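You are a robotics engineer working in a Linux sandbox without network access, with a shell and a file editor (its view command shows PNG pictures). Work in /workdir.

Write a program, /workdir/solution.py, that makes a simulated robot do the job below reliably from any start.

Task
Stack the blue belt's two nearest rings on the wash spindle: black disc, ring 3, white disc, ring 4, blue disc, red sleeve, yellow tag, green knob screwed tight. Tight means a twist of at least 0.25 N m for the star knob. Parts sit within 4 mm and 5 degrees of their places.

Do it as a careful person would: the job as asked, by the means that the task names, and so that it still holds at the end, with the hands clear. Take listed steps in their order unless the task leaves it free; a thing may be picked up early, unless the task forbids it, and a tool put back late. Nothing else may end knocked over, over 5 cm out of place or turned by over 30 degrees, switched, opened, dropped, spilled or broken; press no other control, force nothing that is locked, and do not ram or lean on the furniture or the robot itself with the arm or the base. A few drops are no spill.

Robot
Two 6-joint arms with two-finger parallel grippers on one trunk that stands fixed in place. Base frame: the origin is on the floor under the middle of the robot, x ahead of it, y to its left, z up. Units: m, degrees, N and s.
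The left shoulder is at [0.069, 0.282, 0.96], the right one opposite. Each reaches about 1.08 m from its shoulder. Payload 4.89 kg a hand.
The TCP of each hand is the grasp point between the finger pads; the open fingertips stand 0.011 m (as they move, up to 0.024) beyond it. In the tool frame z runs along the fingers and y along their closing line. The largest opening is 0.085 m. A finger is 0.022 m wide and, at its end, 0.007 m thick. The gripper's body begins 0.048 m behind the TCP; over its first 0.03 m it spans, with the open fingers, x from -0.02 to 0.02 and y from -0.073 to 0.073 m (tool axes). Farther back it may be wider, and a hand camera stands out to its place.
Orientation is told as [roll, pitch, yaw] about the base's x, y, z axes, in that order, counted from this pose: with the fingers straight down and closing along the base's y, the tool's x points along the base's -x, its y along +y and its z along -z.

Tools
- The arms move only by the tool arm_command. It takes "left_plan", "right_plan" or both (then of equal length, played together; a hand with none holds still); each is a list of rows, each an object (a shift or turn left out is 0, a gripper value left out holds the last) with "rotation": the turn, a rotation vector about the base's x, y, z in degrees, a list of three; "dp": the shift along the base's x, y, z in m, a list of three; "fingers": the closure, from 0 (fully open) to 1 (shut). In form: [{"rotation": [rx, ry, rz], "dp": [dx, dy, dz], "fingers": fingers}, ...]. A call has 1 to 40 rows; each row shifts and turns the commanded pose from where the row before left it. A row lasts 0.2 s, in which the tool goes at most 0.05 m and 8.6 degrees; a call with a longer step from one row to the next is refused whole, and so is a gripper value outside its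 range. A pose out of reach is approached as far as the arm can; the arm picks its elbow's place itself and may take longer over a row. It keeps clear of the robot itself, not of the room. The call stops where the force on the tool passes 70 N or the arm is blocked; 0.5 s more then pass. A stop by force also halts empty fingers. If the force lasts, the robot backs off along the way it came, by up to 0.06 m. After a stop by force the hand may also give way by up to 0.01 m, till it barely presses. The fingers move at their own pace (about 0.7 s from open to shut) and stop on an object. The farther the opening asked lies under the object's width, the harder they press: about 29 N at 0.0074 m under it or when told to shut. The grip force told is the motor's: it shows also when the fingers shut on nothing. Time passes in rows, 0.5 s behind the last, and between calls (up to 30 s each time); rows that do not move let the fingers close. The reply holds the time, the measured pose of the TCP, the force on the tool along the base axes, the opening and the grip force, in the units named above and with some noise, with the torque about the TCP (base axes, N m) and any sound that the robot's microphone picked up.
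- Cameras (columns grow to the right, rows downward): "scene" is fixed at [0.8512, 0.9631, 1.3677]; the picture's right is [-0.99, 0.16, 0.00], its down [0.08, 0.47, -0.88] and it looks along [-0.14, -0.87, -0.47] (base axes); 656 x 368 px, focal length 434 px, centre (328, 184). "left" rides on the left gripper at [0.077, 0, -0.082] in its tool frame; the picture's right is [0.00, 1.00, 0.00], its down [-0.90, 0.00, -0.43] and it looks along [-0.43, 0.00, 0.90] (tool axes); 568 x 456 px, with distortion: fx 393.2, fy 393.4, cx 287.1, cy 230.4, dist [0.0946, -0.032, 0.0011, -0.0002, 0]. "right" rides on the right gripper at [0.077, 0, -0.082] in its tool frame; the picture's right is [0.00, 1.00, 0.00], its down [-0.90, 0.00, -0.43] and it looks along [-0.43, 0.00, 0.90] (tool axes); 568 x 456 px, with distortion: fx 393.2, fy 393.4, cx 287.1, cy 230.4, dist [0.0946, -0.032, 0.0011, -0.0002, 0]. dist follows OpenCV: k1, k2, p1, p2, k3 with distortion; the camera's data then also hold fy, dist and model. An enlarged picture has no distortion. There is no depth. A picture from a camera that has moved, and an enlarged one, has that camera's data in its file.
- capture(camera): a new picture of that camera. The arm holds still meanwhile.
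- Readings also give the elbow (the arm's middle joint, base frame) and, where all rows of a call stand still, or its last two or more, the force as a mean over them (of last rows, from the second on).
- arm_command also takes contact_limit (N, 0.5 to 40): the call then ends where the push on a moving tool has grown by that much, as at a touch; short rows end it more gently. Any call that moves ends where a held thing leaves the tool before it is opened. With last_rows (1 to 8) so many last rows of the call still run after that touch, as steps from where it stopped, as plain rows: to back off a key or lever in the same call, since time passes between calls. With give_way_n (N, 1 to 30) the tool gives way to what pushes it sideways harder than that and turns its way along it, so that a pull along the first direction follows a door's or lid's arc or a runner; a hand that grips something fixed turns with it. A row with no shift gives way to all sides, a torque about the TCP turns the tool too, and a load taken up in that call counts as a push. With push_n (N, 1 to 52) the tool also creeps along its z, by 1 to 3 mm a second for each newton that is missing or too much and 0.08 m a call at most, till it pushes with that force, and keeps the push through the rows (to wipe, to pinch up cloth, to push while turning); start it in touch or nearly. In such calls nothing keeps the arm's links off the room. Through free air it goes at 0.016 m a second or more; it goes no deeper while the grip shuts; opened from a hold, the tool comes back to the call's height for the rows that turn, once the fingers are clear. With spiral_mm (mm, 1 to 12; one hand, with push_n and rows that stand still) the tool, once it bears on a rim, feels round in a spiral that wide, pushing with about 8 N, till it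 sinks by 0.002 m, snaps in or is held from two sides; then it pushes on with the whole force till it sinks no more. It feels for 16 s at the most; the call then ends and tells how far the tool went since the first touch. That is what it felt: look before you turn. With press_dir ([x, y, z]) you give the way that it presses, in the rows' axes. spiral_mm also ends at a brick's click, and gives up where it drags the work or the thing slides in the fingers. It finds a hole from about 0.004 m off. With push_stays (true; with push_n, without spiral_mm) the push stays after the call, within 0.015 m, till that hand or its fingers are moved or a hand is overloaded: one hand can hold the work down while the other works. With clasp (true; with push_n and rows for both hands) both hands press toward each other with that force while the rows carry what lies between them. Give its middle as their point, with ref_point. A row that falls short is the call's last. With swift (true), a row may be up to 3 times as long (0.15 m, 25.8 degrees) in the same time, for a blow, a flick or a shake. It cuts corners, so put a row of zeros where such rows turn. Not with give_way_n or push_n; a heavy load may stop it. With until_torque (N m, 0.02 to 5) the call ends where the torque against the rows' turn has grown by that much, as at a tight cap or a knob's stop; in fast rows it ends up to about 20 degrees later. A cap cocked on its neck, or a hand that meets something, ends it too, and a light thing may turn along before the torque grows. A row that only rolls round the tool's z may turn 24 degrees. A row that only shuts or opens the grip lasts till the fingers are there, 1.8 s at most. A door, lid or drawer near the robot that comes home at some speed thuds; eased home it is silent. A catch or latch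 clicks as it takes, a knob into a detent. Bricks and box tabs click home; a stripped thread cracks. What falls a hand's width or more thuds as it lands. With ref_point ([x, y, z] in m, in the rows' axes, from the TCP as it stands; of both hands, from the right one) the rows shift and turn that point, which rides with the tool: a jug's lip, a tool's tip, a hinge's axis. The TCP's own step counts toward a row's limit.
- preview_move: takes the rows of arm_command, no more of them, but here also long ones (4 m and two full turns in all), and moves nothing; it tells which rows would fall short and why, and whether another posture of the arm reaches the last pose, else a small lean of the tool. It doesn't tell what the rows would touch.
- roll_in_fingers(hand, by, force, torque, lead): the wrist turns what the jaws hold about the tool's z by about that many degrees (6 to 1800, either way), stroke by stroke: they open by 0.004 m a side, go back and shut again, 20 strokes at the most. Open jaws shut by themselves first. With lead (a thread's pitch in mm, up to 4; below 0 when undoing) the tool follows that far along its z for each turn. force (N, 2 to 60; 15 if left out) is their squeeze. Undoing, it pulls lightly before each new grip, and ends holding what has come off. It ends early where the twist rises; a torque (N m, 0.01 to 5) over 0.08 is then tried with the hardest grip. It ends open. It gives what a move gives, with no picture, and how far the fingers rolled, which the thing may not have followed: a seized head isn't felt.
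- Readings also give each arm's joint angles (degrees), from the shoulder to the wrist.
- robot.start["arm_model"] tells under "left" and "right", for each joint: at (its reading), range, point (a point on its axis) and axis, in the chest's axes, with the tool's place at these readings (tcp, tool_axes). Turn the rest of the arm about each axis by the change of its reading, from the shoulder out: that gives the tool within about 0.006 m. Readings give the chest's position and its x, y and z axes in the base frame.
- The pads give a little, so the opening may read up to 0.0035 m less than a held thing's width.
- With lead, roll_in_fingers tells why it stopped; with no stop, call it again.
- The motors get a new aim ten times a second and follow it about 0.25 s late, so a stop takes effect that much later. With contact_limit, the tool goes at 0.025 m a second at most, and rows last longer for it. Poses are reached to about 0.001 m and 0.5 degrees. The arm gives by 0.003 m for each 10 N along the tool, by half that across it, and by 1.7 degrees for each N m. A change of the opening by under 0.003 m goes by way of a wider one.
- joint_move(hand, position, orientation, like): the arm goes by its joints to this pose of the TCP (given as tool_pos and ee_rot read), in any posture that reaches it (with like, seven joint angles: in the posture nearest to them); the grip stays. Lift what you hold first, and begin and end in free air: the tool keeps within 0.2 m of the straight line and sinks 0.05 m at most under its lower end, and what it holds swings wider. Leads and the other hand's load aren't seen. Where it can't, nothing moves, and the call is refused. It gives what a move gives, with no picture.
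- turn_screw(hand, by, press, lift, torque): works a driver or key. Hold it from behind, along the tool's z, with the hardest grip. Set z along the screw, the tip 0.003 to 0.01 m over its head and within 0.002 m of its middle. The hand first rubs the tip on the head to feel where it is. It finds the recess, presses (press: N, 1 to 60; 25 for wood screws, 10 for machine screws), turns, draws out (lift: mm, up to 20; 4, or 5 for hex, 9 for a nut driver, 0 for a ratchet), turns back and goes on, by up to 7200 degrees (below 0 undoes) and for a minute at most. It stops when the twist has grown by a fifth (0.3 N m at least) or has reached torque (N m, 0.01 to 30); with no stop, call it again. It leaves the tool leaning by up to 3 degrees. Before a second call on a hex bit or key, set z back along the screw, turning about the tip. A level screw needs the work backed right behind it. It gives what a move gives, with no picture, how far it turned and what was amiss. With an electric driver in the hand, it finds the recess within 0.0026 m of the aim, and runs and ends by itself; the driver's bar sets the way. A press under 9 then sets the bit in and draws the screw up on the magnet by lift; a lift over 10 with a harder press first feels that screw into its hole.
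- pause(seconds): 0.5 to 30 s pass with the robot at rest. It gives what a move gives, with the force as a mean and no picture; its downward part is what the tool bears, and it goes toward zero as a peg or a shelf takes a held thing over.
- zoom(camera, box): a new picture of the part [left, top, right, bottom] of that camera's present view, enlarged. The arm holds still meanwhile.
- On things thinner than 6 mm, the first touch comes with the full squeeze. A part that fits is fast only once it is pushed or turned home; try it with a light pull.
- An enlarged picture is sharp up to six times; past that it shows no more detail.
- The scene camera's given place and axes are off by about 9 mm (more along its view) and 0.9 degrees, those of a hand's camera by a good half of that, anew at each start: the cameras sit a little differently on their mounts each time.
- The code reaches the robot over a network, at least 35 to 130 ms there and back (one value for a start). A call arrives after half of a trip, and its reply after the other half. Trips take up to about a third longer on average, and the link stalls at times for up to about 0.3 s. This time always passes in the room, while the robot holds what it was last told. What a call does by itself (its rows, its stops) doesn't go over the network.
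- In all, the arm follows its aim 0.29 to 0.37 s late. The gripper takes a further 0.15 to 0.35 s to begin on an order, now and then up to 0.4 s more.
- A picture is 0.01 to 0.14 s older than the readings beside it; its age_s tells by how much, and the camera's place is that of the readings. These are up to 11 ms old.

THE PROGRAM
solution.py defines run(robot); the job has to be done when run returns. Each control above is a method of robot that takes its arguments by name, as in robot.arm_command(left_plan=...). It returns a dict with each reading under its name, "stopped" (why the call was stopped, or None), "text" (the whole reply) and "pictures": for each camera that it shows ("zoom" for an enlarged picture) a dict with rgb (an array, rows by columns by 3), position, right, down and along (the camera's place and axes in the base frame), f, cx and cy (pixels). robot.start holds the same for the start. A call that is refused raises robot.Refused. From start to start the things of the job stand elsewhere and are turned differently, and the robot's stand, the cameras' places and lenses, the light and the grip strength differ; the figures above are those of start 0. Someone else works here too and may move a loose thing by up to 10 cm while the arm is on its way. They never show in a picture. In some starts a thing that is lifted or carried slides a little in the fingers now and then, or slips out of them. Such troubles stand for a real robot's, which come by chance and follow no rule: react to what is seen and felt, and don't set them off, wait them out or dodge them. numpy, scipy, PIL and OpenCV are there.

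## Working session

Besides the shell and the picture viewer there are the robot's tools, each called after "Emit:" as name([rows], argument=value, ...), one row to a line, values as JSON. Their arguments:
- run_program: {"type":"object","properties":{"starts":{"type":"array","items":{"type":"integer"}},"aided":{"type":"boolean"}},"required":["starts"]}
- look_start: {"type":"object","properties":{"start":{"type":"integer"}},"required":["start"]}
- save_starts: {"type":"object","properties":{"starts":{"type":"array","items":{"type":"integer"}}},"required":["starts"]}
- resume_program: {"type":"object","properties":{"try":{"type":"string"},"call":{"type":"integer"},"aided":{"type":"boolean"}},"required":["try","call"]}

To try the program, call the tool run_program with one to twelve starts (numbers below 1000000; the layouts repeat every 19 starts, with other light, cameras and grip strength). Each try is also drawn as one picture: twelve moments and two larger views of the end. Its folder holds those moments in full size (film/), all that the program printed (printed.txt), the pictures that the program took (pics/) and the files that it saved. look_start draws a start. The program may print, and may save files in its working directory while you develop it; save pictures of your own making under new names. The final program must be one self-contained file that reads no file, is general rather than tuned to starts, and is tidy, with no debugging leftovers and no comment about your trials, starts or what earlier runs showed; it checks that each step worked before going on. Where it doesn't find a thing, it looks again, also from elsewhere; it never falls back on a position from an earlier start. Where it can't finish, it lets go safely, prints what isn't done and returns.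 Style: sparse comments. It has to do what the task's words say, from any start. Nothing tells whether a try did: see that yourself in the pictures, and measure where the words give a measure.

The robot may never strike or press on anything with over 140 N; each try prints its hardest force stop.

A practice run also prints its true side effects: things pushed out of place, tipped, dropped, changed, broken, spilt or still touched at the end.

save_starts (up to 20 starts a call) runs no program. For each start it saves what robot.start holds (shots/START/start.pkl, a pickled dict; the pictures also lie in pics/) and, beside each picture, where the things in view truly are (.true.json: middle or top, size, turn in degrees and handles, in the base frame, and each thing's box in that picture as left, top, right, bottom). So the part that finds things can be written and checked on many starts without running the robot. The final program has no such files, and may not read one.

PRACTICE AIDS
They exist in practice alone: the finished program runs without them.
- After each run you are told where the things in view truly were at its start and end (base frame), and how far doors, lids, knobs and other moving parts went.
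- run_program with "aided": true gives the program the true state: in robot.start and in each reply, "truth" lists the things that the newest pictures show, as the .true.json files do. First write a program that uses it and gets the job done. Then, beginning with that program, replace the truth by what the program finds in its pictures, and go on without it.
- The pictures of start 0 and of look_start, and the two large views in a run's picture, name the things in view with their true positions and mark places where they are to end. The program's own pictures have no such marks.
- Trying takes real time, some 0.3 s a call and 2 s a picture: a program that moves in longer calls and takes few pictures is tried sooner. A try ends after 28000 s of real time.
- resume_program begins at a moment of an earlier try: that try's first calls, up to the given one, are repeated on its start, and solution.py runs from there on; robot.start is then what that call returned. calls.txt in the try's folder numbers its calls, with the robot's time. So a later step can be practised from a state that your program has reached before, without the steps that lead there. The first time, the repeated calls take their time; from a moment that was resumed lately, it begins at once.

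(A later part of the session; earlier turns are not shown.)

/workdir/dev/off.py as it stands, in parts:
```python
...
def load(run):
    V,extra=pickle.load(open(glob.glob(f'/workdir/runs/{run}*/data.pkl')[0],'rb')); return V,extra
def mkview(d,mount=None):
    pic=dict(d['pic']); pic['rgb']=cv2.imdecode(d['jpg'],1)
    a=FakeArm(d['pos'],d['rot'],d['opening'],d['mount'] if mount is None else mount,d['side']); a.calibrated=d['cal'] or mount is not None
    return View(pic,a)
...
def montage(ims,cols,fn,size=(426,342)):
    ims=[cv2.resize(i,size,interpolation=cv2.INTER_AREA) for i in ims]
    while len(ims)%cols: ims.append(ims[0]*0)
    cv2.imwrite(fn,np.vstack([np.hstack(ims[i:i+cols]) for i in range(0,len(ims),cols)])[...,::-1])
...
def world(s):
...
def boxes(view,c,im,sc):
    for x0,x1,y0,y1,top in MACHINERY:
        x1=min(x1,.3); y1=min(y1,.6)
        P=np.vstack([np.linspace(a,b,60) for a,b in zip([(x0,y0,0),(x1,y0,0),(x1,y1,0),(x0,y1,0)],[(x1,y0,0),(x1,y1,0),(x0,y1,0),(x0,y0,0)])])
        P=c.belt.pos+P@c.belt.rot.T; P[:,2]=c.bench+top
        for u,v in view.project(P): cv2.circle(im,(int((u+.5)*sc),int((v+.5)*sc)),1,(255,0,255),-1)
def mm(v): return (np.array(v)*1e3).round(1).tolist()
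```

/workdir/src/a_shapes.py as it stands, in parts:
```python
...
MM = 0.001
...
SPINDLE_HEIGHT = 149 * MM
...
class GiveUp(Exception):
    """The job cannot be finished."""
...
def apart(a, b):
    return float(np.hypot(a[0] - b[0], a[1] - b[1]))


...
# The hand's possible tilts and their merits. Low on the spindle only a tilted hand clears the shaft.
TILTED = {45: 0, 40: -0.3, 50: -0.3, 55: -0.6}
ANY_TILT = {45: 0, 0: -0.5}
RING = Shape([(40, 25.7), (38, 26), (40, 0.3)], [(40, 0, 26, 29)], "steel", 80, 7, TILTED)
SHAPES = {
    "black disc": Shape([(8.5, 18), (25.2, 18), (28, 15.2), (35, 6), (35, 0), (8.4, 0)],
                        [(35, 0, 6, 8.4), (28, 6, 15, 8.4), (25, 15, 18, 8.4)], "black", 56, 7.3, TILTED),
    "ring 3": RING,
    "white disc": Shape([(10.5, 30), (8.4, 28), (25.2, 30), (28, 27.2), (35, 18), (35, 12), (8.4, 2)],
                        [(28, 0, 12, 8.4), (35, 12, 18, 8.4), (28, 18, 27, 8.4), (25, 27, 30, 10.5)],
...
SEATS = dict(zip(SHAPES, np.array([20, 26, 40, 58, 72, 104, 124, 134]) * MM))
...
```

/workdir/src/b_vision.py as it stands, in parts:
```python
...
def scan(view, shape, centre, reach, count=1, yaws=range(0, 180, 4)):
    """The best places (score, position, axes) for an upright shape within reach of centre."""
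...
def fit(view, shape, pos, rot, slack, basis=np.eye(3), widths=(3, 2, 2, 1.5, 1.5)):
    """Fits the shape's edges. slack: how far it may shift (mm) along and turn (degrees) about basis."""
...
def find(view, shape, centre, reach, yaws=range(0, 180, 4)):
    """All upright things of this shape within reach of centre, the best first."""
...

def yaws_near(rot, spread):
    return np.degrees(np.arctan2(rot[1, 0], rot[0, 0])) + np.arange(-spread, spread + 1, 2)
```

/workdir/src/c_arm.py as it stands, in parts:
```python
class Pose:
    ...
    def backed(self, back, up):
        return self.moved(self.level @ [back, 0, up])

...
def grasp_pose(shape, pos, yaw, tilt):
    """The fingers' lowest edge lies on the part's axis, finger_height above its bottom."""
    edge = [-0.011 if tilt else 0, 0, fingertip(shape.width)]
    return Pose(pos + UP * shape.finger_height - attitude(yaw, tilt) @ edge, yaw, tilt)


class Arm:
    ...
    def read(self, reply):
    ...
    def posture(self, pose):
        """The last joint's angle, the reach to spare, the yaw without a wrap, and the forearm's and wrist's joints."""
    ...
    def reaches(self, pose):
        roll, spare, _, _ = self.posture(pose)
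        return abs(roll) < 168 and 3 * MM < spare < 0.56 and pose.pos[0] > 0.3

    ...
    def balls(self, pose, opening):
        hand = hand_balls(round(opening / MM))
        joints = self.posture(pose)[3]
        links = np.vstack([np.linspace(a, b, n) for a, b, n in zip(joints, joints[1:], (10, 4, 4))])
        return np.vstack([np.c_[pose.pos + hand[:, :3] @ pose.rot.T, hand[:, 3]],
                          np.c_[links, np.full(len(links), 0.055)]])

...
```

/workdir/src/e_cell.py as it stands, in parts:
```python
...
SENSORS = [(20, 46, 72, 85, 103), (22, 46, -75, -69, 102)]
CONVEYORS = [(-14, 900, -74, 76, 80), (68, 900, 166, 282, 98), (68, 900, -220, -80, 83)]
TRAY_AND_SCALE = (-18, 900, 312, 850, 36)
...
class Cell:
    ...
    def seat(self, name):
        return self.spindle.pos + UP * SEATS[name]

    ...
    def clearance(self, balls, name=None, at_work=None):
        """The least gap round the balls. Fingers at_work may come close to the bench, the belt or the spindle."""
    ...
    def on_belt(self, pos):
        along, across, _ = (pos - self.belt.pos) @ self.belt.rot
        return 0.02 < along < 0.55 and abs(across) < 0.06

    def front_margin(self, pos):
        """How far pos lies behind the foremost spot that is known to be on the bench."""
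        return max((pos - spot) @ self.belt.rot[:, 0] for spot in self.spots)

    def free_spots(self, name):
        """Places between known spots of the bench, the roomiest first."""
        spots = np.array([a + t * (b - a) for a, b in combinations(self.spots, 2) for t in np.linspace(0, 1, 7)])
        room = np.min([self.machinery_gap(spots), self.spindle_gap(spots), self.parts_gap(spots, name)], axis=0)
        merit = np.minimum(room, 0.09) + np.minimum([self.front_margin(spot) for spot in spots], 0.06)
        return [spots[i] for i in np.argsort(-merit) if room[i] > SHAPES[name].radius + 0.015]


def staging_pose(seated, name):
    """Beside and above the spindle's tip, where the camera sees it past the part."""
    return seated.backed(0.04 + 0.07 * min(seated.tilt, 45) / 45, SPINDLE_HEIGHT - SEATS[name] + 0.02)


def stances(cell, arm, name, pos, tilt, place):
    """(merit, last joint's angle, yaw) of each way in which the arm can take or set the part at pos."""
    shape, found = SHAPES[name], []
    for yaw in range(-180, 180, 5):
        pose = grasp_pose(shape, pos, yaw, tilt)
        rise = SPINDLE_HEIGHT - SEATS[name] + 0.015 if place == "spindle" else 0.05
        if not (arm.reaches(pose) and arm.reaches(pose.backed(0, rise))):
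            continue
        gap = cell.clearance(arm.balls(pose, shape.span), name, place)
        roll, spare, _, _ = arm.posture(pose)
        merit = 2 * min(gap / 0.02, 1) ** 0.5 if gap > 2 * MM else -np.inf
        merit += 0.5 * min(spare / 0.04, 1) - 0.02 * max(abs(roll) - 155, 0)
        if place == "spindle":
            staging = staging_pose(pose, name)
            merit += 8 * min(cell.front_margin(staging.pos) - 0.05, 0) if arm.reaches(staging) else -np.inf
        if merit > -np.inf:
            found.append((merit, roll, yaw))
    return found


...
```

```bash
cd /workdir; cat > dev/t13.py <<'E'
exec(open('/workdir/dev/off.py').read())
V,ex=load('010_start18')
print(ex)
for i,d in enumerate(V): print(i,d['call'],d['tag'],d['side'],mm(d['pos']),d['cal'])
E
python3 dev/t13.py; cat runs/010_start18/printed.txt | cut -c1-200
```

```text
{'belt': array([ 0.76584589, -0.31050721,  0.87982477]), 'brot': array([[ 1., -0.,  0.],
       [ 0.,  1.,  0.],
       [ 0.,  0.,  1.]]), 'bench': np.float64(0.7998247749050095), 'parts': {'blue disc': array([0.67054179, 0.16154483, 0.79982477]), 'red sleeve': array([0.54316003, 0.15960304, 0.79982477]), 'green knob': array([0.63773515, 0.30646536, 0.79982477]), 'black disc': array([ 0.62094311, -0.09673436,  0.79982477]), 'white disc': array([0.69744421, 0.01562491, 0.79982477]), 'yellow tag': array([0.55230612, 0.09261568, 0.79982477]), 'ring 3': array([ 0.82509453, -0.33611435,  0.87989136]), 'ring 4': array([ 1.02692036, -0.32869298,  0.87989447])}}
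0 5  right [739.9, -267.9, 1184.6] False
1 8  left [567.6, 421.9, 1161.2] False
2 10  left [566.9, 158.9, 1166.8] False
3 13  right [569.6, -99.9, 1164.9] False
4 15  right [567.4, -362.6, 1158.9] False
5 17  right [718.8, -227.8, 1164.5] False
6 20  left [508.6, 174.2, 986.9] False
7 22  left [579.5, 256.7, 1032.3] False
8 24  left [616.8, 230.5, 1092.8] False
9 26  left [576.9, 212.4, 1030.3] False
10 28  left [524.4, 309.9, 989.3] False
11 31  right [557.0, -91.0, 990.6] False
12 33  right [567.9, 11.7, 1032.3] False
13 35  right [614.0, 12.2, 1094.0] False
14 37  right [590.4, -27.0, 1033.2] False
15 39  right [491.7, 28.5, 990.1] False
16 41  right [791.4, -313.1, 1159.0] True
17 43  right [847.9, -363.0, 1159.1] True
18 45 digit right [799.0, -335.1, 1078.3] True
19 46 digit ring 3 right [799.0, -335.1, 1078.3] True
20 47 digit ring 4 right [799.0, -335.1, 1078.3] True
21 49 digit right [842.3, -420.4, 1077.3] True
22 50 digit ring 3 right [842.3, -420.4, 1077.3] True
23 51 digit ring 4 right [842.3, -420.4, 1077.3] True
24 53 digit right [844.5, -244.7, 1077.9] True
25 54 digit ring 3 right [844.5, -244.7, 1077.9] True
26 55 digit ring 4 right [844.5, -244.7, 1077.9] True
27 57 nook right [701.7, -191.4, 1039.5] True
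28 59 nook right [769.8, -208.3, 1074.6] True
29 61 nook right [787.9, -272.0, 1033.3] True
30 63 nook right [785.4, -109.7, 1033.5] True
31 65 nook right [702.3, -391.1, 1040.9] True
32 67 nook right [799.7, -389.6, 1075.1] True
33 69 nook right [787.7, -470.3, 1033.3] True
34 71 nook right [787.0, -313.2, 1033.6] True
[28 68] cal left 19 res 0.10 [-0.2, 2.9, -1.4, -8.0, -2.0, 1.0] bench 0.7996 [('blue ', '[-0.6, -0.4, -0.7]'), ('green', '[0.6, -0.6, -0.4]'), ('red s', '[-0.1, -0.1, -0.4]'), ('yello', '[-0.3, 0.4, -
[28 68] cal left 18 res 0.08 [-0.2, 3.2, -1.9, -7.1, -1.9, 2.0] bench 0.7995 [('blue ', '[-0.6, -0.7, -0.7]'), ('green', '[0.7, -0.5, -0.5]'), ('red s', '[-0.3, -0.2, -0.5]'), ('yello', '[-0.5, 0.4, -
[39 90] cal right 19 res 0.08 [0.6, 0.9, -0.1, -1.1, 0.0, 15.2] bench 0.7998 [('black', '[-0.4, -0.4, -0.2]'), ('blue ', '[0.4, -0.4, -0.4]'), ('red s', '[0.7, -0.1, -0.2]'), ('white', '[-0.1, -0.7, -
[39 90] cal right 20 res 0.08 [0.5, 0.7, -1.6, -1.8, 0.2, 13.2] bench 0.7998 [('black', '[-0.1, -0.7, -0.2]'), ('blue ', '[0.5, 0.5, -0.4]'), ('red s', '[0.2, 0.6, -0.2]'), ('white', '[0.4, -0.4, -0.2
[43 100] belt [ 0.7658 -0.3105  0.8798] [0. 0. 0.]
[43 100] spindle err [-1.7, -0.5, 0.3] tilt 0 0.82
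[43 100] blue disc err [0.5, 0.5, -0.4] tilt 0 0.86
[43 100] red sleeve err [0.2, 0.6, -0.2] tilt 0 0.81
[43 100] green knob err [0.7, -0.5, -0.2] tilt 0 0.84
[43 100] black disc err [-0.1, -0.7, -0.2] tilt 0 0.88
[43 100] white disc err [0.4, -0.4, -0.2] tilt 0 0.63
[43 100] yellow tag err [0.3, 0.6, -0.2] tilt 0 0.85
[43 100] ring 3 err [-0.9, -0.1, -0.1] tilt 0 0.76
[43 100] ring 4 err [0.9, -0.7, -0.1] tilt 0 0.65
```

```bash
cd /workdir; cat > dev/t14.py <<'E'
exec(open('/workdir/dev/off.py').read())
V,ex=load('010_start18')
arms,c=world(18); c.belt.pos=ex['belt']
ims=[]
for i in (27,28,29,30):
    v=mkview(V[i]); im=cv2.resize(v.rgb,None,fx=2,fy=2,interpolation=cv2.INTER_CUBIC); boxes(v,c,im,2); ims.append(im)
montage(ims,2,'/tmp/nook.png',(852,684))
E
python3 dev/t14.py
```

```text
(no output)
```

View /tmp/nook.png

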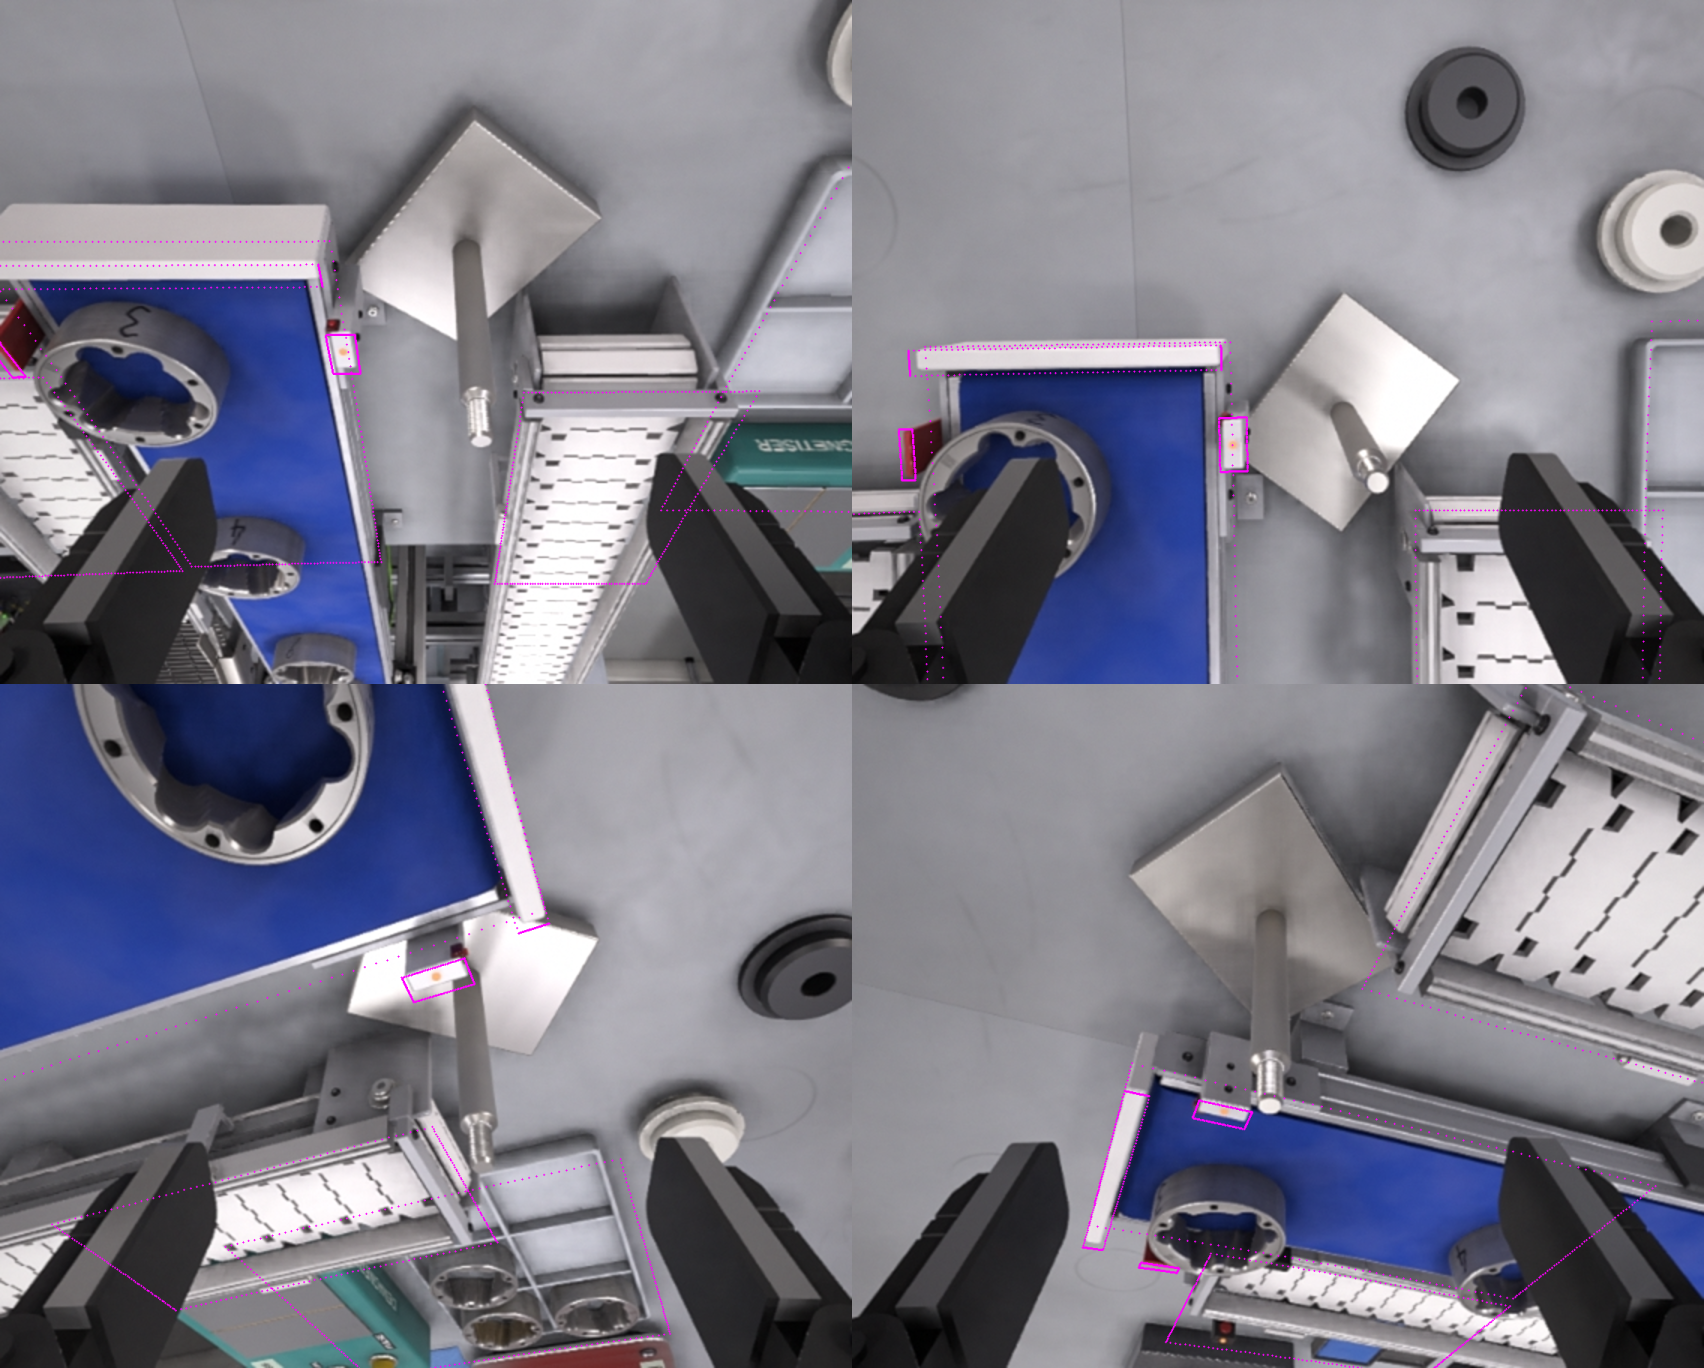

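```bash
cd /workdir; python3 - <<'E'
s=open('src/e_cell.py').read()
s=s.replace("CONVEYORS = [(-14, 900, -74, 76, 80), (68, 900, 166, 282, 98), (68, 900, -220, -80, 83)]",
"CONVEYORS = [(-14, 900, -74, 76, 80), (68, 900, 174, 282, 74), (77, 900, 167, 282, 98), (68, 900, -220, -80, 83)]")
open('src/e_cell.py','w').write(s)
E
cat > dev/t10.py <<'E'
exec(open('/workdir/dev/off.py').read())
arms,c=world(18); c.belt.pos=np.array([.7658,-.3105,.88])
for n in ('black disc','ring 3','white disc','ring 4'):
  sh=SHAPES[n]
  for place,pos in (('spindle',c.seat(n)),('belt',c.parts[n].pos)):
    if place=='belt' and n!='ring 3': continue
    for a in arms:
      for tilt in (25,30,35,40,45,50,55,60):
        best=[]
        for yaw in np.arange(-180,180,2.5):
            p=grasp_pose(sh,pos,yaw,tilt)
            if a.reaches(p):
                B=a.balls(p,sh.span); g=c.clearance(B,n,place); best.append((round(g*1e3,1),yaw,round(a.posture(p)[0])))
        if best and max(best)[0]>-4:
            g,yaw,_=max(best); p=grasp_pose(sh,pos,yaw,tilt); B=a.balls(p,sh.span); i=np.argmin([c.clearance(b[None],n,place) for b in B])
            print(n,place,a.side,tilt,*max(best),mm((B[i,:3]-p.pos)@p.rot),mm(B[i,:3]-c.belt.pos))
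  del c.parts[n]; c.stacked+=(n,)
E
python3 dev/t10.py
```

```text
black disc spindle left 25 -2.4 162.5 167 [16.0, 67.0, -22.4] [23.4, 73.6, -3.2]
black disc spindle left 30 -1.1 162.5 167 [16.0, 67.0, -22.4] [19.3, 74.9, -2.8]
black disc spindle left 35 0.2 162.5 168 [16.0, 67.0, -22.4] [15.1, 76.2, -2.7]
black disc spindle left 40 0.4 165.0 166 [16.0, 67.0, -22.4] [13.7, 76.4, -3.1]
black disc spindle left 45 1.5 165.0 166 [16.0, 67.0, -22.4] [9.6, 77.5, -3.9]
black disc spindle left 50 2.6 165.0 167 [16.0, 67.0, -22.4] [5.5, 78.6, -5.0]
black disc spindle left 55 2.2 167.5 166 [16.0, 67.0, -22.4] [4.2, 78.2, -6.4]
black disc spindle left 60 3.1 167.5 168 [16.0, 67.0, -22.4] [0.3, 79.1, -8.3]
black disc spindle right 25 -0.5 67.5 -50 [-0.0, -0.0, -64.0] [46.9, 163.0, 27.8]
black disc spindle right 30 3.0 -85.0 84 [-42.0, 8.0, -94.0] [52.5, 56.8, 30.2]
black disc spindle right 35 1.2 160.0 -151 [11.0, -43.5, 15.6] [66.8, 175.0, -36.7]
black disc spindle right 40 2.5 160.0 -151 [11.0, -43.5, 15.6] [65.5, 175.5, -35.4]
black disc spindle right 45 3.9 160.0 -152 [11.0, 51.0, 8.6] [27.0, 88.9, -29.3]
black disc spindle right 50 4.6 160.0 -154 [11.0, 51.0, 8.6] [25.1, 89.6, -28.7]
black disc spindle right 55 5.6 157.5 -153 [11.0, -43.5, 15.6] [62.4, 176.1, -32.3]
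black disc spindle right 60 6.9 157.5 -156 [11.0, 51.0, 8.6] [19.0, 91.8, -28.1]
ring 3 spindle left 25 -3.4 80.0 -106 [-0.0, 0.0, -64.0] [41.1, 161.7, 27.4]
ring 3 spindle left 45 -3.4 165.0 166 [11.0, 57.5, 4.0] [31.2, 81.6, -25.1]
ring 3 spindle left 50 -2.9 165.0 167 [11.0, 57.5, 4.0] [29.4, 82.1, -24.4]
ring 3 spindle left 55 -3.2 167.5 167 [5.3, 73.5, -27.0] [-1.5, 72.8, -10.7]
ring 3 spindle right 25 -3.4 80.0 -63 [-0.0, 0.0, -64.0] [41.1, 161.7, 27.4]
ring 3 spindle right 30 -0.0 -85.0 84 [-42.0, -8.0, -94.0] [36.2, 58.8, 30.1]
ring 3 spindle right 35 0.1 -90.0 88 [-0.0, -14.0, -85.0] [23.2, 92.4, 39.5]
ring 3 spindle right 40 -2.9 157.5 -149 [11.0, 57.5, 4.0] [25.5, 82.1, -26.0]
ring 3 spindle right 45 -2.2 157.5 -150 [11.0, 57.5, 4.0] [23.7, 82.8, -25.1]
ring 3 spindle right 50 -1.4 157.5 -152 [11.0, 57.5, 4.0] [21.9, 83.6, -24.4]
ring 3 spindle right 55 -0.1 157.5 -154 [11.0, 57.5, 4.0] [20.1, 84.4, -23.8]
ring 3 spindle right 60 1.8 157.5 -156 [11.0, 57.5, 4.0] [18.2, 85.1, -23.5]
ring 3 belt left 55 6.4 125.0 -167 [-11.0, 57.5, -12.5] [1.1, -41.4, 21.6]
ring 3 belt left 60 0.5 122.5 -167 [-42.0, -8.0, -94.0] [8.9, 70.0, 33.6]
ring 3 belt right 25 16.5 -135.0 128 [-11.0, 57.5, 4.0] [98.2, -68.8, 15.1]
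ring 3 belt right 30 15.9 -135.0 128 [-11.0, 57.5, 4.0] [97.7, -69.3, 14.7]
ring 3 belt right 35 16.8 42.5 -34 [11.0, 50.0, 11.0] [14.0, -0.1, 21.2]
ring 3 belt right 40 15.4 50.0 -38 [11.0, 50.0, 11.0] [11.9, -5.3, 22.6]
ring 3 belt right 45 13.9 57.5 -41 [3.7, 57.5, 4.0] [9.5, 2.0, 23.7]
ring 3 belt right 50 12.4 62.5 -42 [-3.7, 57.5, 4.0] [10.2, 2.9, 18.4]
ring 3 belt right 55 10.5 67.5 -43 [-3.7, 57.5, 4.0] [8.3, -0.6, 18.1]
ring 3 belt right 60 8.8 70.0 -41 [-16.0, 73.5, -27.0] [3.8, 34.5, 22.6]
white disc spindle left 25 2.5 90.0 -117 [-0.0, 0.0, -64.0] [37.2, 164.9, 59.8]
white disc spindle left 30 8.3 75.0 -99 [0.0, 0.0, -64.0] [45.6, 170.7, 57.3]
white disc spindle left 35 8.3 70.0 -92 [-16.0, -37.0, -32.4] [83.6, 158.8, 19.1]
white disc spindle left 40 5.1 70.0 -91 [-16.0, -37.0, -32.4] [84.7, 161.9, 16.0]
white disc spindle left 45 3.2 165.0 166 [11.0, 51.0, 8.6] [31.5, 88.2, 2.7]
white disc spindle left 50 3.8 165.0 167 [11.0, 51.0, 8.6] [29.5, 88.8, 3.3]
white disc spindle left 55 3.9 167.5 166 [11.0, 51.0, 8.6] [29.6, 88.9, 3.7]
white disc spindle left 60 4.4 167.5 168 [11.0, 51.0, 8.6] [27.5, 89.4, 3.9]
white disc spindle right 25 2.5 90.0 -73 [-0.0, 0.0, -64.0] [37.2, 164.9, 59.8]
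white disc spindle right 30 8.3 75.0 -55 [0.0, 0.0, -64.0] [45.6, 170.7, 57.3]
white disc spindle right 35 13.8 60.0 -38 [0.0, 0.0, -64.0] [56.7, 173.3, 54.1]
white disc spindle right 40 11.0 -92.5 89 [-0.0, 14.0, -64.0] [49.2, 93.6, 50.5]
white disc spindle right 45 5.5 -92.5 87 [-0.0, 0.0, -64.0] [35.0, 88.2, 46.2]
white disc spindle right 50 5.4 155.0 -149 [11.0, -43.5, 15.6] [65.6, 174.3, -1.2]
white disc spindle right 55 6.9 155.0 -151 [11.0, 51.0, 8.6] [18.9, 91.8, 3.7]
white disc spindle right 60 8.3 155.0 -153 [11.0, 51.0, 8.6] [16.9, 92.7, 3.9]
ring 4 spindle left 25 -0.4 102.5 -131 [-0.0, 0.0, -64.0] [32.3, 161.5, 59.4]
ring 4 spindle left 30 5.1 87.5 -114 [-16.0, -43.5, -27.0] [81.7, 161.9, 17.1]
ring 4 spindle left 35 10.0 72.5 -95 [0.0, -0.0, -64.0] [47.8, 173.0, 54.3]
ring 4 spindle left 40 8.9 70.0 -91 [-16.0, -43.5, -37.0] [90.4, 158.4, 20.0]
ring 4 spindle left 45 5.7 70.0 -90 [-42.0, -8.0, -94.0] [78.1, 228.4, 38.7]
ring 4 spindle left 50 -1.7 75.0 -96 [-42.0, -8.0, -94.0] [71.3, 235.8, 30.0]
ring 4 spindle left 55 -2.8 167.5 167 [11.0, 57.5, 4.0] [29.9, 82.2, 8.2]
ring 4 spindle left 60 -2.7 170.0 166 [11.0, 57.5, 4.0] [30.4, 82.3, 8.5]
ring 4 spindle right 25 -0.4 102.5 -86 [-0.0, 0.0, -64.0] [32.3, 161.5, 59.4]
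ring 4 spindle right 30 5.1 87.5 -68 [-16.0, -43.5, -27.0] [81.7, 161.9, 17.1]
ring 4 spindle right 35 10.0 72.5 -50 [0.0, -0.0, -64.0] [47.8, 173.0, 54.3]
ring 4 spindle right 40 13.0 -92.5 89 [-0.0, 14.0, -64.0] [49.4, 97.9, 51.0]
ring 4 spindle right 45 7.4 -90.0 84 [-0.0, -14.0, -64.0] [23.2, 92.9, 47.2]
ring 4 spindle right 50 3.0 150.0 -143 [-3.7, -50.0, 11.0] [65.0, 181.2, -8.1]
ring 4 spindle right 55 4.5 152.5 -148 [3.7, -50.0, 11.0] [66.3, 180.7, -1.9]
ring 4 spindle right 60 5.4 152.5 -151 [3.7, -50.0, 11.0] [65.3, 181.2, -1.3]
```

```bash
cd /workdir; cat > /tmp/q.py <<'E'
exec(open('/workdir/dev/off.py').read())
for s in range(19):
    arms,c=world(s); th=json.load(open(f'shots/{s}/pics/000_scene.true.json'))['things']
    rs=sorted([(x['centre'],x['yaw']) for x in th if x['name']=='steel ring' and x['centre'][2]>.85])
    print(s,mm(c.belt.pos[:2]),[(mm((np.array(r)-c.belt.pos)[:2]),y) for r,y in rs],'spindle',mm((c.spindle.pos-c.belt.pos)[:2]))
E
python3 /tmp/q.py; grep -n "roll_in" runs/011_start0/calls.txt | cut -c1-300
```

```text
0 [866.0, -210.0] [([72.0, 2.0], -17.0), ([179.0, 0.0], -65.0)] spindle [-110.0, 101.0]
1 [716.0, -160.0] [([81.0, 9.0], -19.0), ([188.0, -3.0], -69.0)] spindle [-50.0, 141.0]
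2 [816.0, -260.0] [([85.0, 3.0], -18.0), ([179.0, -1.0], -65.0)] spindle [-99.0, 115.0]
3 [816.0, -210.0] [([84.0, 3.0], -17.0), ([179.0, -1.0], -65.0)] spindle [13.0, 161.0]
4 [716.0, -210.0] [([83.0, 2.0], -16.0), ([267.0, 36.0], -60.0)] spindle [-133.0, 139.0]
5 [766.0, -260.0] [([63.0, -13.0], 12.0), ([179.0, 0.0], -65.0)] spindle [-112.0, 130.0]
6 [816.0, -310.0] [([91.0, 0.0], -20.0), ([179.0, -1.0], -65.0)] spindle [-128.0, 46.0]
7 [766.0, -210.0] [([85.0, 7.0], -20.0), ([211.0, 5.0], -68.0)] spindle [-152.0, 162.0]
8 [716.0, -260.0] [([91.0, 0.0], -20.0), ([197.0, -2.0], -65.0)] spindle [-38.0, 163.0]
9 [666.0, -210.0] [([102.0, -6.0], -22.0), ([249.0, 23.0], 150.0)] spindle [-92.0, 105.0]
10 [766.0, -310.0] [([74.0, 5.0], -15.0), ([221.0, 24.0], -145.0)] spindle [-103.0, -101.0]
11 [716.0, -210.0] [([80.0, 0.0], -23.0), ([201.0, -6.0], -65.0)] spindle [-138.0, 113.0]
12 [716.0, -310.0] [([107.0, 2.0], -21.0), ([298.0, 0.0], -159.0)] spindle [-83.0, 174.0]
13 [666.0, -310.0] [([93.0, 11.0], 10.0), ([216.0, 0.0], 112.0)] spindle [-132.0, 152.0]
14 [666.0, -160.0] [([74.0, -2.0], -20.0), ([179.0, 0.0], -65.0)] spindle [-109.0, 175.0]
15 [716.0, -260.0] [([73.0, -5.0], -22.0), ([179.0, 0.0], -65.0)] spindle [-125.0, 71.0]
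16 [816.0, -260.0] [([104.0, 2.0], -21.0), ([228.0, 4.0], -152.0)] spindle [-78.0, 166.0]
17 [866.0, -360.0] [([95.0, 21.0], 2.0), ([244.0, -24.0], 5.0)] spindle [-126.0, 118.0]
18 [766.0, -310.0] [([60.0, -26.0], -41.0), ([260.0, -18.0], -57.0)] spindle [37.0, 139.0]
511:511 1163.7 s roll_in_fingers
512:512 1230.6 s roll_in_fingers
513:513 1279.7 s roll_in_fingers
```

```bash
cd /workdir; cat > /tmp/q.py <<'E'
exec(open('/workdir/dev/off.py').read())
ims=[]
for run,idx in (('010_start18',(16,17)),('010_start13',None),('011',None)):
    V,ex=load(run)
    if idx is None: idx=[[i for i,d in enumerate(V) if d['tag']=='digit'][0]-1]
    for i in idx:
        v=mkview(V[i]); b=ex['belt']
        f=find(v,RING,b+[.25,0,0],.3)
        print(run,i,[(mm((s.pos-b)[:2]),round(s.support,2)) for s in f]); ims.append(v.rgb)
montage(ims,2,'/tmp/m.png',(568,456))
E
python3 /tmp/q.py
```

```text
010_start18 16 [([59.0, -25.5], np.float64(0.75)), ([261.3, -18.3], np.float64(0.59))]
010_start18 17 [([59.2, -25.6], np.float64(0.75)), ([261.1, -18.2], np.float64(0.65))]
010_start13 17 [([92.6, 9.8], np.float64(0.6)), ([214.1, -2.8], np.float64(0.59))]
011 22 [([68.7, 1.3], np.float64(0.76)), ([175.7, -1.2], np.float64(0.74))]
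```

View /tmp/m.png

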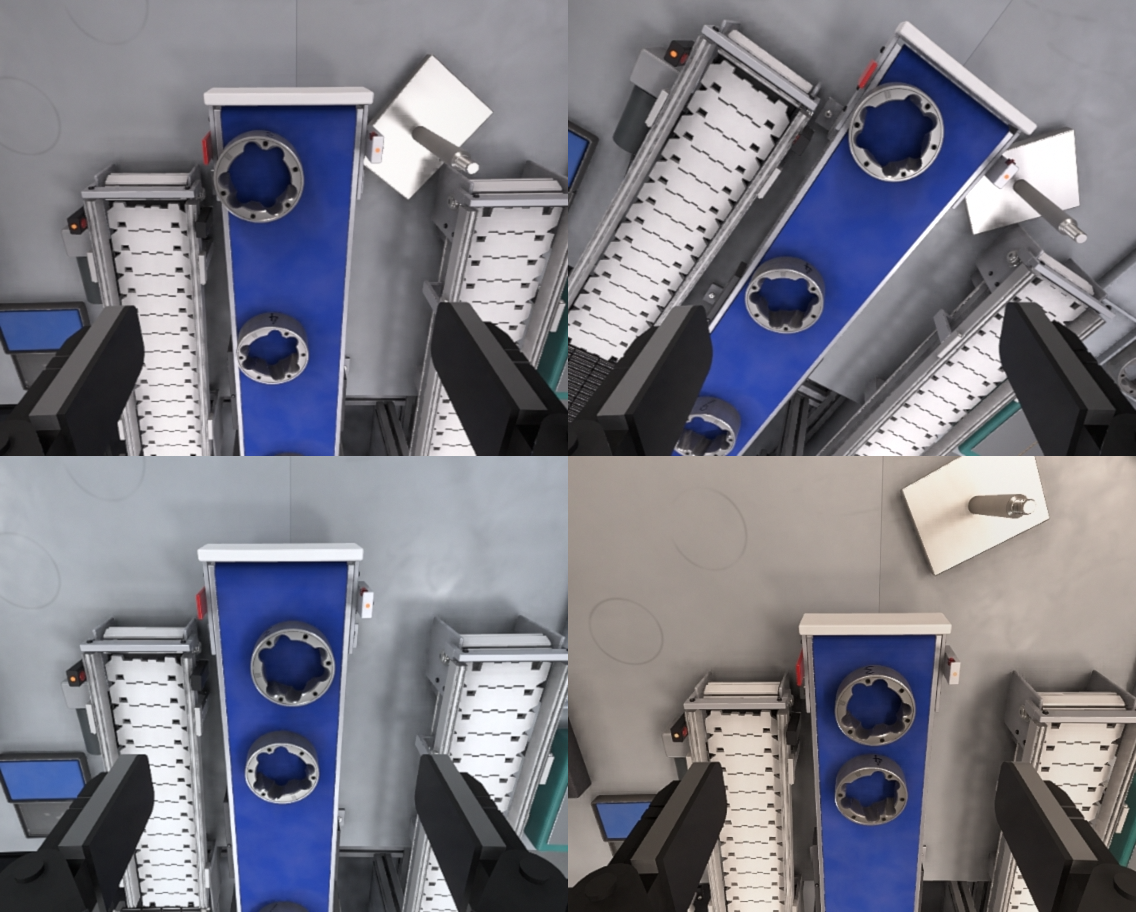

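```bash
cd /workdir; python3 - <<'E'
import re
def sub(f,a,b):
    s=open(f).read(); assert s.count(a)==1,(f,a,s.count(a)); open(f,'w').write(s.replace(a,b))
sub('src/a_shapes.py',"TILTED = {45: 0, 40: -0.3, 50: -0.3, 55: -0.6}","TILTED = {45: 0, 40: -0.3, 50: -0.3, 55: -0.6, 35: -0.7}")
sub('src/b_vision.py','''def yaws_near(rot, spread):''','''def find_again(view, shape, known, reach=0.01):
    """The thing at or within reach of its known pose, or None."""
    starts = [(known.pos, known.rot), scan(view, shape, known.pos, reach, 1, yaws_near(known.rot, 6))[0][1:]]
    slack = (5, 5, 0.3, 0, 0, 3 if shape.plate else 0)
    sight = max((fit(view, shape, *start, slack, widths=(5, 3, 2, 2, 1.5, 1.5)) for start in starts),
                key=lambda s: s.support)
    sight.pos = np.r_[sight.pos[:2], known.pos[2]]
    return sight if sight.support > 0.42 else None


def yaws_near(rot, spread):''')
s=open('src/e_cell.py').read()
s=s[:s.index('def stances(')]+'''def stances(cell, arm, name, pos, tilt, least_gap):
    """(merit, last joint's angle, yaw) of each way in which the arm can take or set the part at pos."""
    shape, found = SHAPES[name], []
    place = "spindle" if apart(pos, cell.spindle.pos) < MM else "belt" if cell.on_belt(pos) else "bench"
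    for yaw in np.arange(-180, 180, 5 if least_gap > 0 else 2.5):
        pose = grasp_pose(shape, pos, yaw, tilt)
        rise = SPINDLE_HEIGHT - SEATS[name] + 0.015 if place == "spindle" else 0.05
        if not (arm.reaches(pose) and arm.reaches(pose.backed(0, rise))):
            continue
        gap = cell.clearance(arm.balls(pose, shape.span), name, place)
        roll, spare, _, _ = arm.posture(pose)
        merit = np.interp(gap / MM, (-5, 2, 6, 12, 20), (-2.5, 0.5, 1.1, 1.6, 2))
        merit += 0.5 * min(spare / 0.04, 1) - 0.02 * max(abs(roll) - 155, 0)
        staging = staging_pose(pose, name)
        if place == "spindle":
            merit += 8 * min(cell.front_margin(staging.pos) - 0.05, 0)
        if gap > least_gap and (place != "spindle" or arm.reaches(staging)):
            found.append((merit, roll, yaw))
    return found


class Plan:
    """How to carry a part: to the spindle, or first to a relay spot on the bench."""

    def __init__(self, merit, arm, tilt, take_yaw, set_yaw, relay):
        self.merit, self.arm, self.tilt, self.relay = merit, arm, tilt, relay
        self.take_yaw, self.set_yaw = take_yaw, set_yaw


def plan_transfer(cell, arms, name):
    tilts = SHAPES[name].tilts

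    def ways(pos):
        return {(arm, tilt): stances(cell, arm, name, pos, tilt, least_gap) for arm, tilt in product(arms, tilts)}

    def best(takes, sets, relay=None):
        plans = (Plan(tilts[tilt] + a[0] + b[0] - 0.004 * abs(a[1] - b[1]), arm, tilt, a[2], b[2], relay)
                 for arm, tilt in takes for a, b in product(takes[arm, tilt], sets[arm, tilt]))
        return max(plans, key=lambda plan: plan.merit, default=None)

    # The models of hand and machinery are generous, so a slight overlap is a last resort, guarded by touch.
    for least_gap in (2 * MM, -4 * MM):
        takes, sets = ways(cell.parts[name].pos), ways(cell.seat(name))
        if plan := best(takes, sets):
            return plan
        if any(takes.values()) and any(sets.values()):
            for spot in cell.free_spots(name)[:30]:
                between = ways(spot)
                if best(between, sets) and (plan := best(takes, between, spot)):
                    return plan
    raise GiveUp(f"no hand can bring the {name} to the spindle")
'''
open('src/e_cell.py','w').write(s)
E
cat > dev/t3.py <<'E'
exec(open('/workdir/dev/off.py').read())
if __name__=='__main__':
  for s in map(int,sys.argv[1:]):
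    arms,c=world(s); out=[]; t=time.time()
    for n in SHAPES:
      while 1:
        try: p=plan_transfer(c,arms,n)
        except GiveUp: out.append(n[:5]+' NONE'); break
        a=grasp_pose(SHAPES[n],c.parts[n].pos,p.take_yaw,p.tilt); b=grasp_pose(SHAPES[n],c.seat(n) if p.relay is None else p.relay,p.set_yaw,p.tilt)
        ga=c.clearance(p.arm.balls(a,SHAPES[n].span),n,'belt' if c.on_belt(c.parts[n].pos) else 'bench'); gb=c.clearance(p.arm.balls(b,SHAPES[n].span),n,'spindle' if p.relay is None else 'bench')
        out.append('%s%d g%d/%d%s'%(p.arm.side[0].upper(),p.tilt,ga*1e3,gb*1e3,'' if p.relay is None else ' relay %s'%p.relay[:2].round(2)))
        if p.relay is None: break
        c.parts[n].pos=p.relay
      del c.parts[n]; c.stacked+=(n,)
    print(s,' | '.join(out),round(time.time()-t,1),flush=True)
E
python3 --version; (python3 dev/t3.py 0 1 2 3 4 5 6 7 8 9 > /tmp/a & python3 dev/t3.py 10 11 12 13 14 15 16 17 18 > /tmp/b; wait); cat /tmp/a /tmp/b
```

```text
Python 3.13.15
0 L45 g22/13 | R45 g18/12 | R45 g31/21 | R45 g29/20 | R45 g42/32 | L45 g50/39 | L45 g46/48 | L0 g22/59 3.7
1 L45 g50/13 | R45 g25/12 | L45 g44/21 | R45 g27/20 | L45 g23/24 | L45 g33/39 | L45 g46/48 | R0 g73/59 5.3
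2 R45 g28/13 | R45 g20/12 | L45 g14/25 | R45 g37/20 | L45 g21/32 | L45 g41/39 | L45 g46/48 | L0 g58/59 4.4
3 R45 g50/13 | R45 g21/12 | R45 g62/20 | R45 g33/20 | L45 g29/32 | L45 g20/38 | L45 g28/42 | L0 g73/73 relay [0.65 0.19] | R0 g73/55 4.3
4 R45 g28/13 | R45 g23/12 | L45 g28/25 | R45 g45/20 | L45 g46/32 | L45 g46/39 | R45 g23/48 | L0 g73/59 5.9
5 L45 g30/13 | R45 g15/12 | L45 g46/25 | R45 g29/20 | L45 g26/32 | R45 g50/39 | R45 g46/48 | L0 g22/59 5.5
6 L45 g50/13 | R45 g21/12 | R45 g25/25 | R45 g37/20 | L45 g41/32 | R45 g39/39 | R45 g20/48 | R0 g73/59 4.7
7 L45 g24/13 | R45 g20/12 | R45 g11/25 | R45 g29/20 | L45 g55/32 | L45 g50/39 | L45 g25/48 | L0 g73/59 5.3
8 L45 g50/13 | R45 g23/12 | L45 g33/25 | R45 g32/20 | R45 g45/32 | R45 g30/39 | L45 g46/48 | L0 g22/59 5.2
9 L45 g42/13 | R45 g24/12 | L45 g62/25 | R45 g38/20 | L45 g26/32 | L45 g50/39 | R45 g22/48 | L0 g73/59 5.5
10 R45 g20/13 | R45 g20/12 | R45 g31/25 | R45 g45/20 | R45 g22/32 | R45 g50/39 | R45 g46/48 | R0 g73/59 3.9
11 R45 g20/13 | R45 g20/12 | R45 g20/25 | R45 g29/20 | R45 g39/32 | L45 g38/39 | L45 g22/48 | R0 g73/59 5.6
12 L45 g39/13 | R45 g23/12 | R45 g31/25 | R45 g32/20 | L45 g65/32 | R45 g32/39 | L45 g46/48 | R0 g28/59 5.3
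13 R45 g20/13 | R45 g24/12 | R45 g25/25 | R45 g42/20 | R45 g20/32 | R45 g21/39 | R45 g45/48 | R0 g73/59 5.6
14 L45 g25/13 | R45 g17/12 | L45 g21/25 | L45 g47/20 | L45 g52/32 | L45 g46/39 | L45 g46/48 | L0 g22/59 6.1
15 R45 g40/13 | R45 g19/12 | R45 g29/24 | R45 g48/20 | L45 g32/32 | L45 g37/39 | R45 g46/48 | R0 g73/59 5.7
16 L45 g50/13 | R45 g22/12 | L45 g26/25 | R45 g30/20 | R45 g26/32 | L45 g22/39 | R45 g46/48 | L0 g73/59 4.7
17 L45 g50/13 | R45 g24/12 | R45 g20/25 | R45 g10/20 | L45 g60/32 | R45 g19/39 | L45 g46/48 | L0 g21/73 relay [0.72 0.1 ] | R0 g73/59 4.4
18 R45 g50/3 | R35 g14/0 | R45 g31/4 | R40 g26/11 | L45 g30/19 | L45 g28/27 | R45 g46/45 | L0 g68/72 relay [ 0.62 -0.1 ] | R0 g73/43 5.8
```

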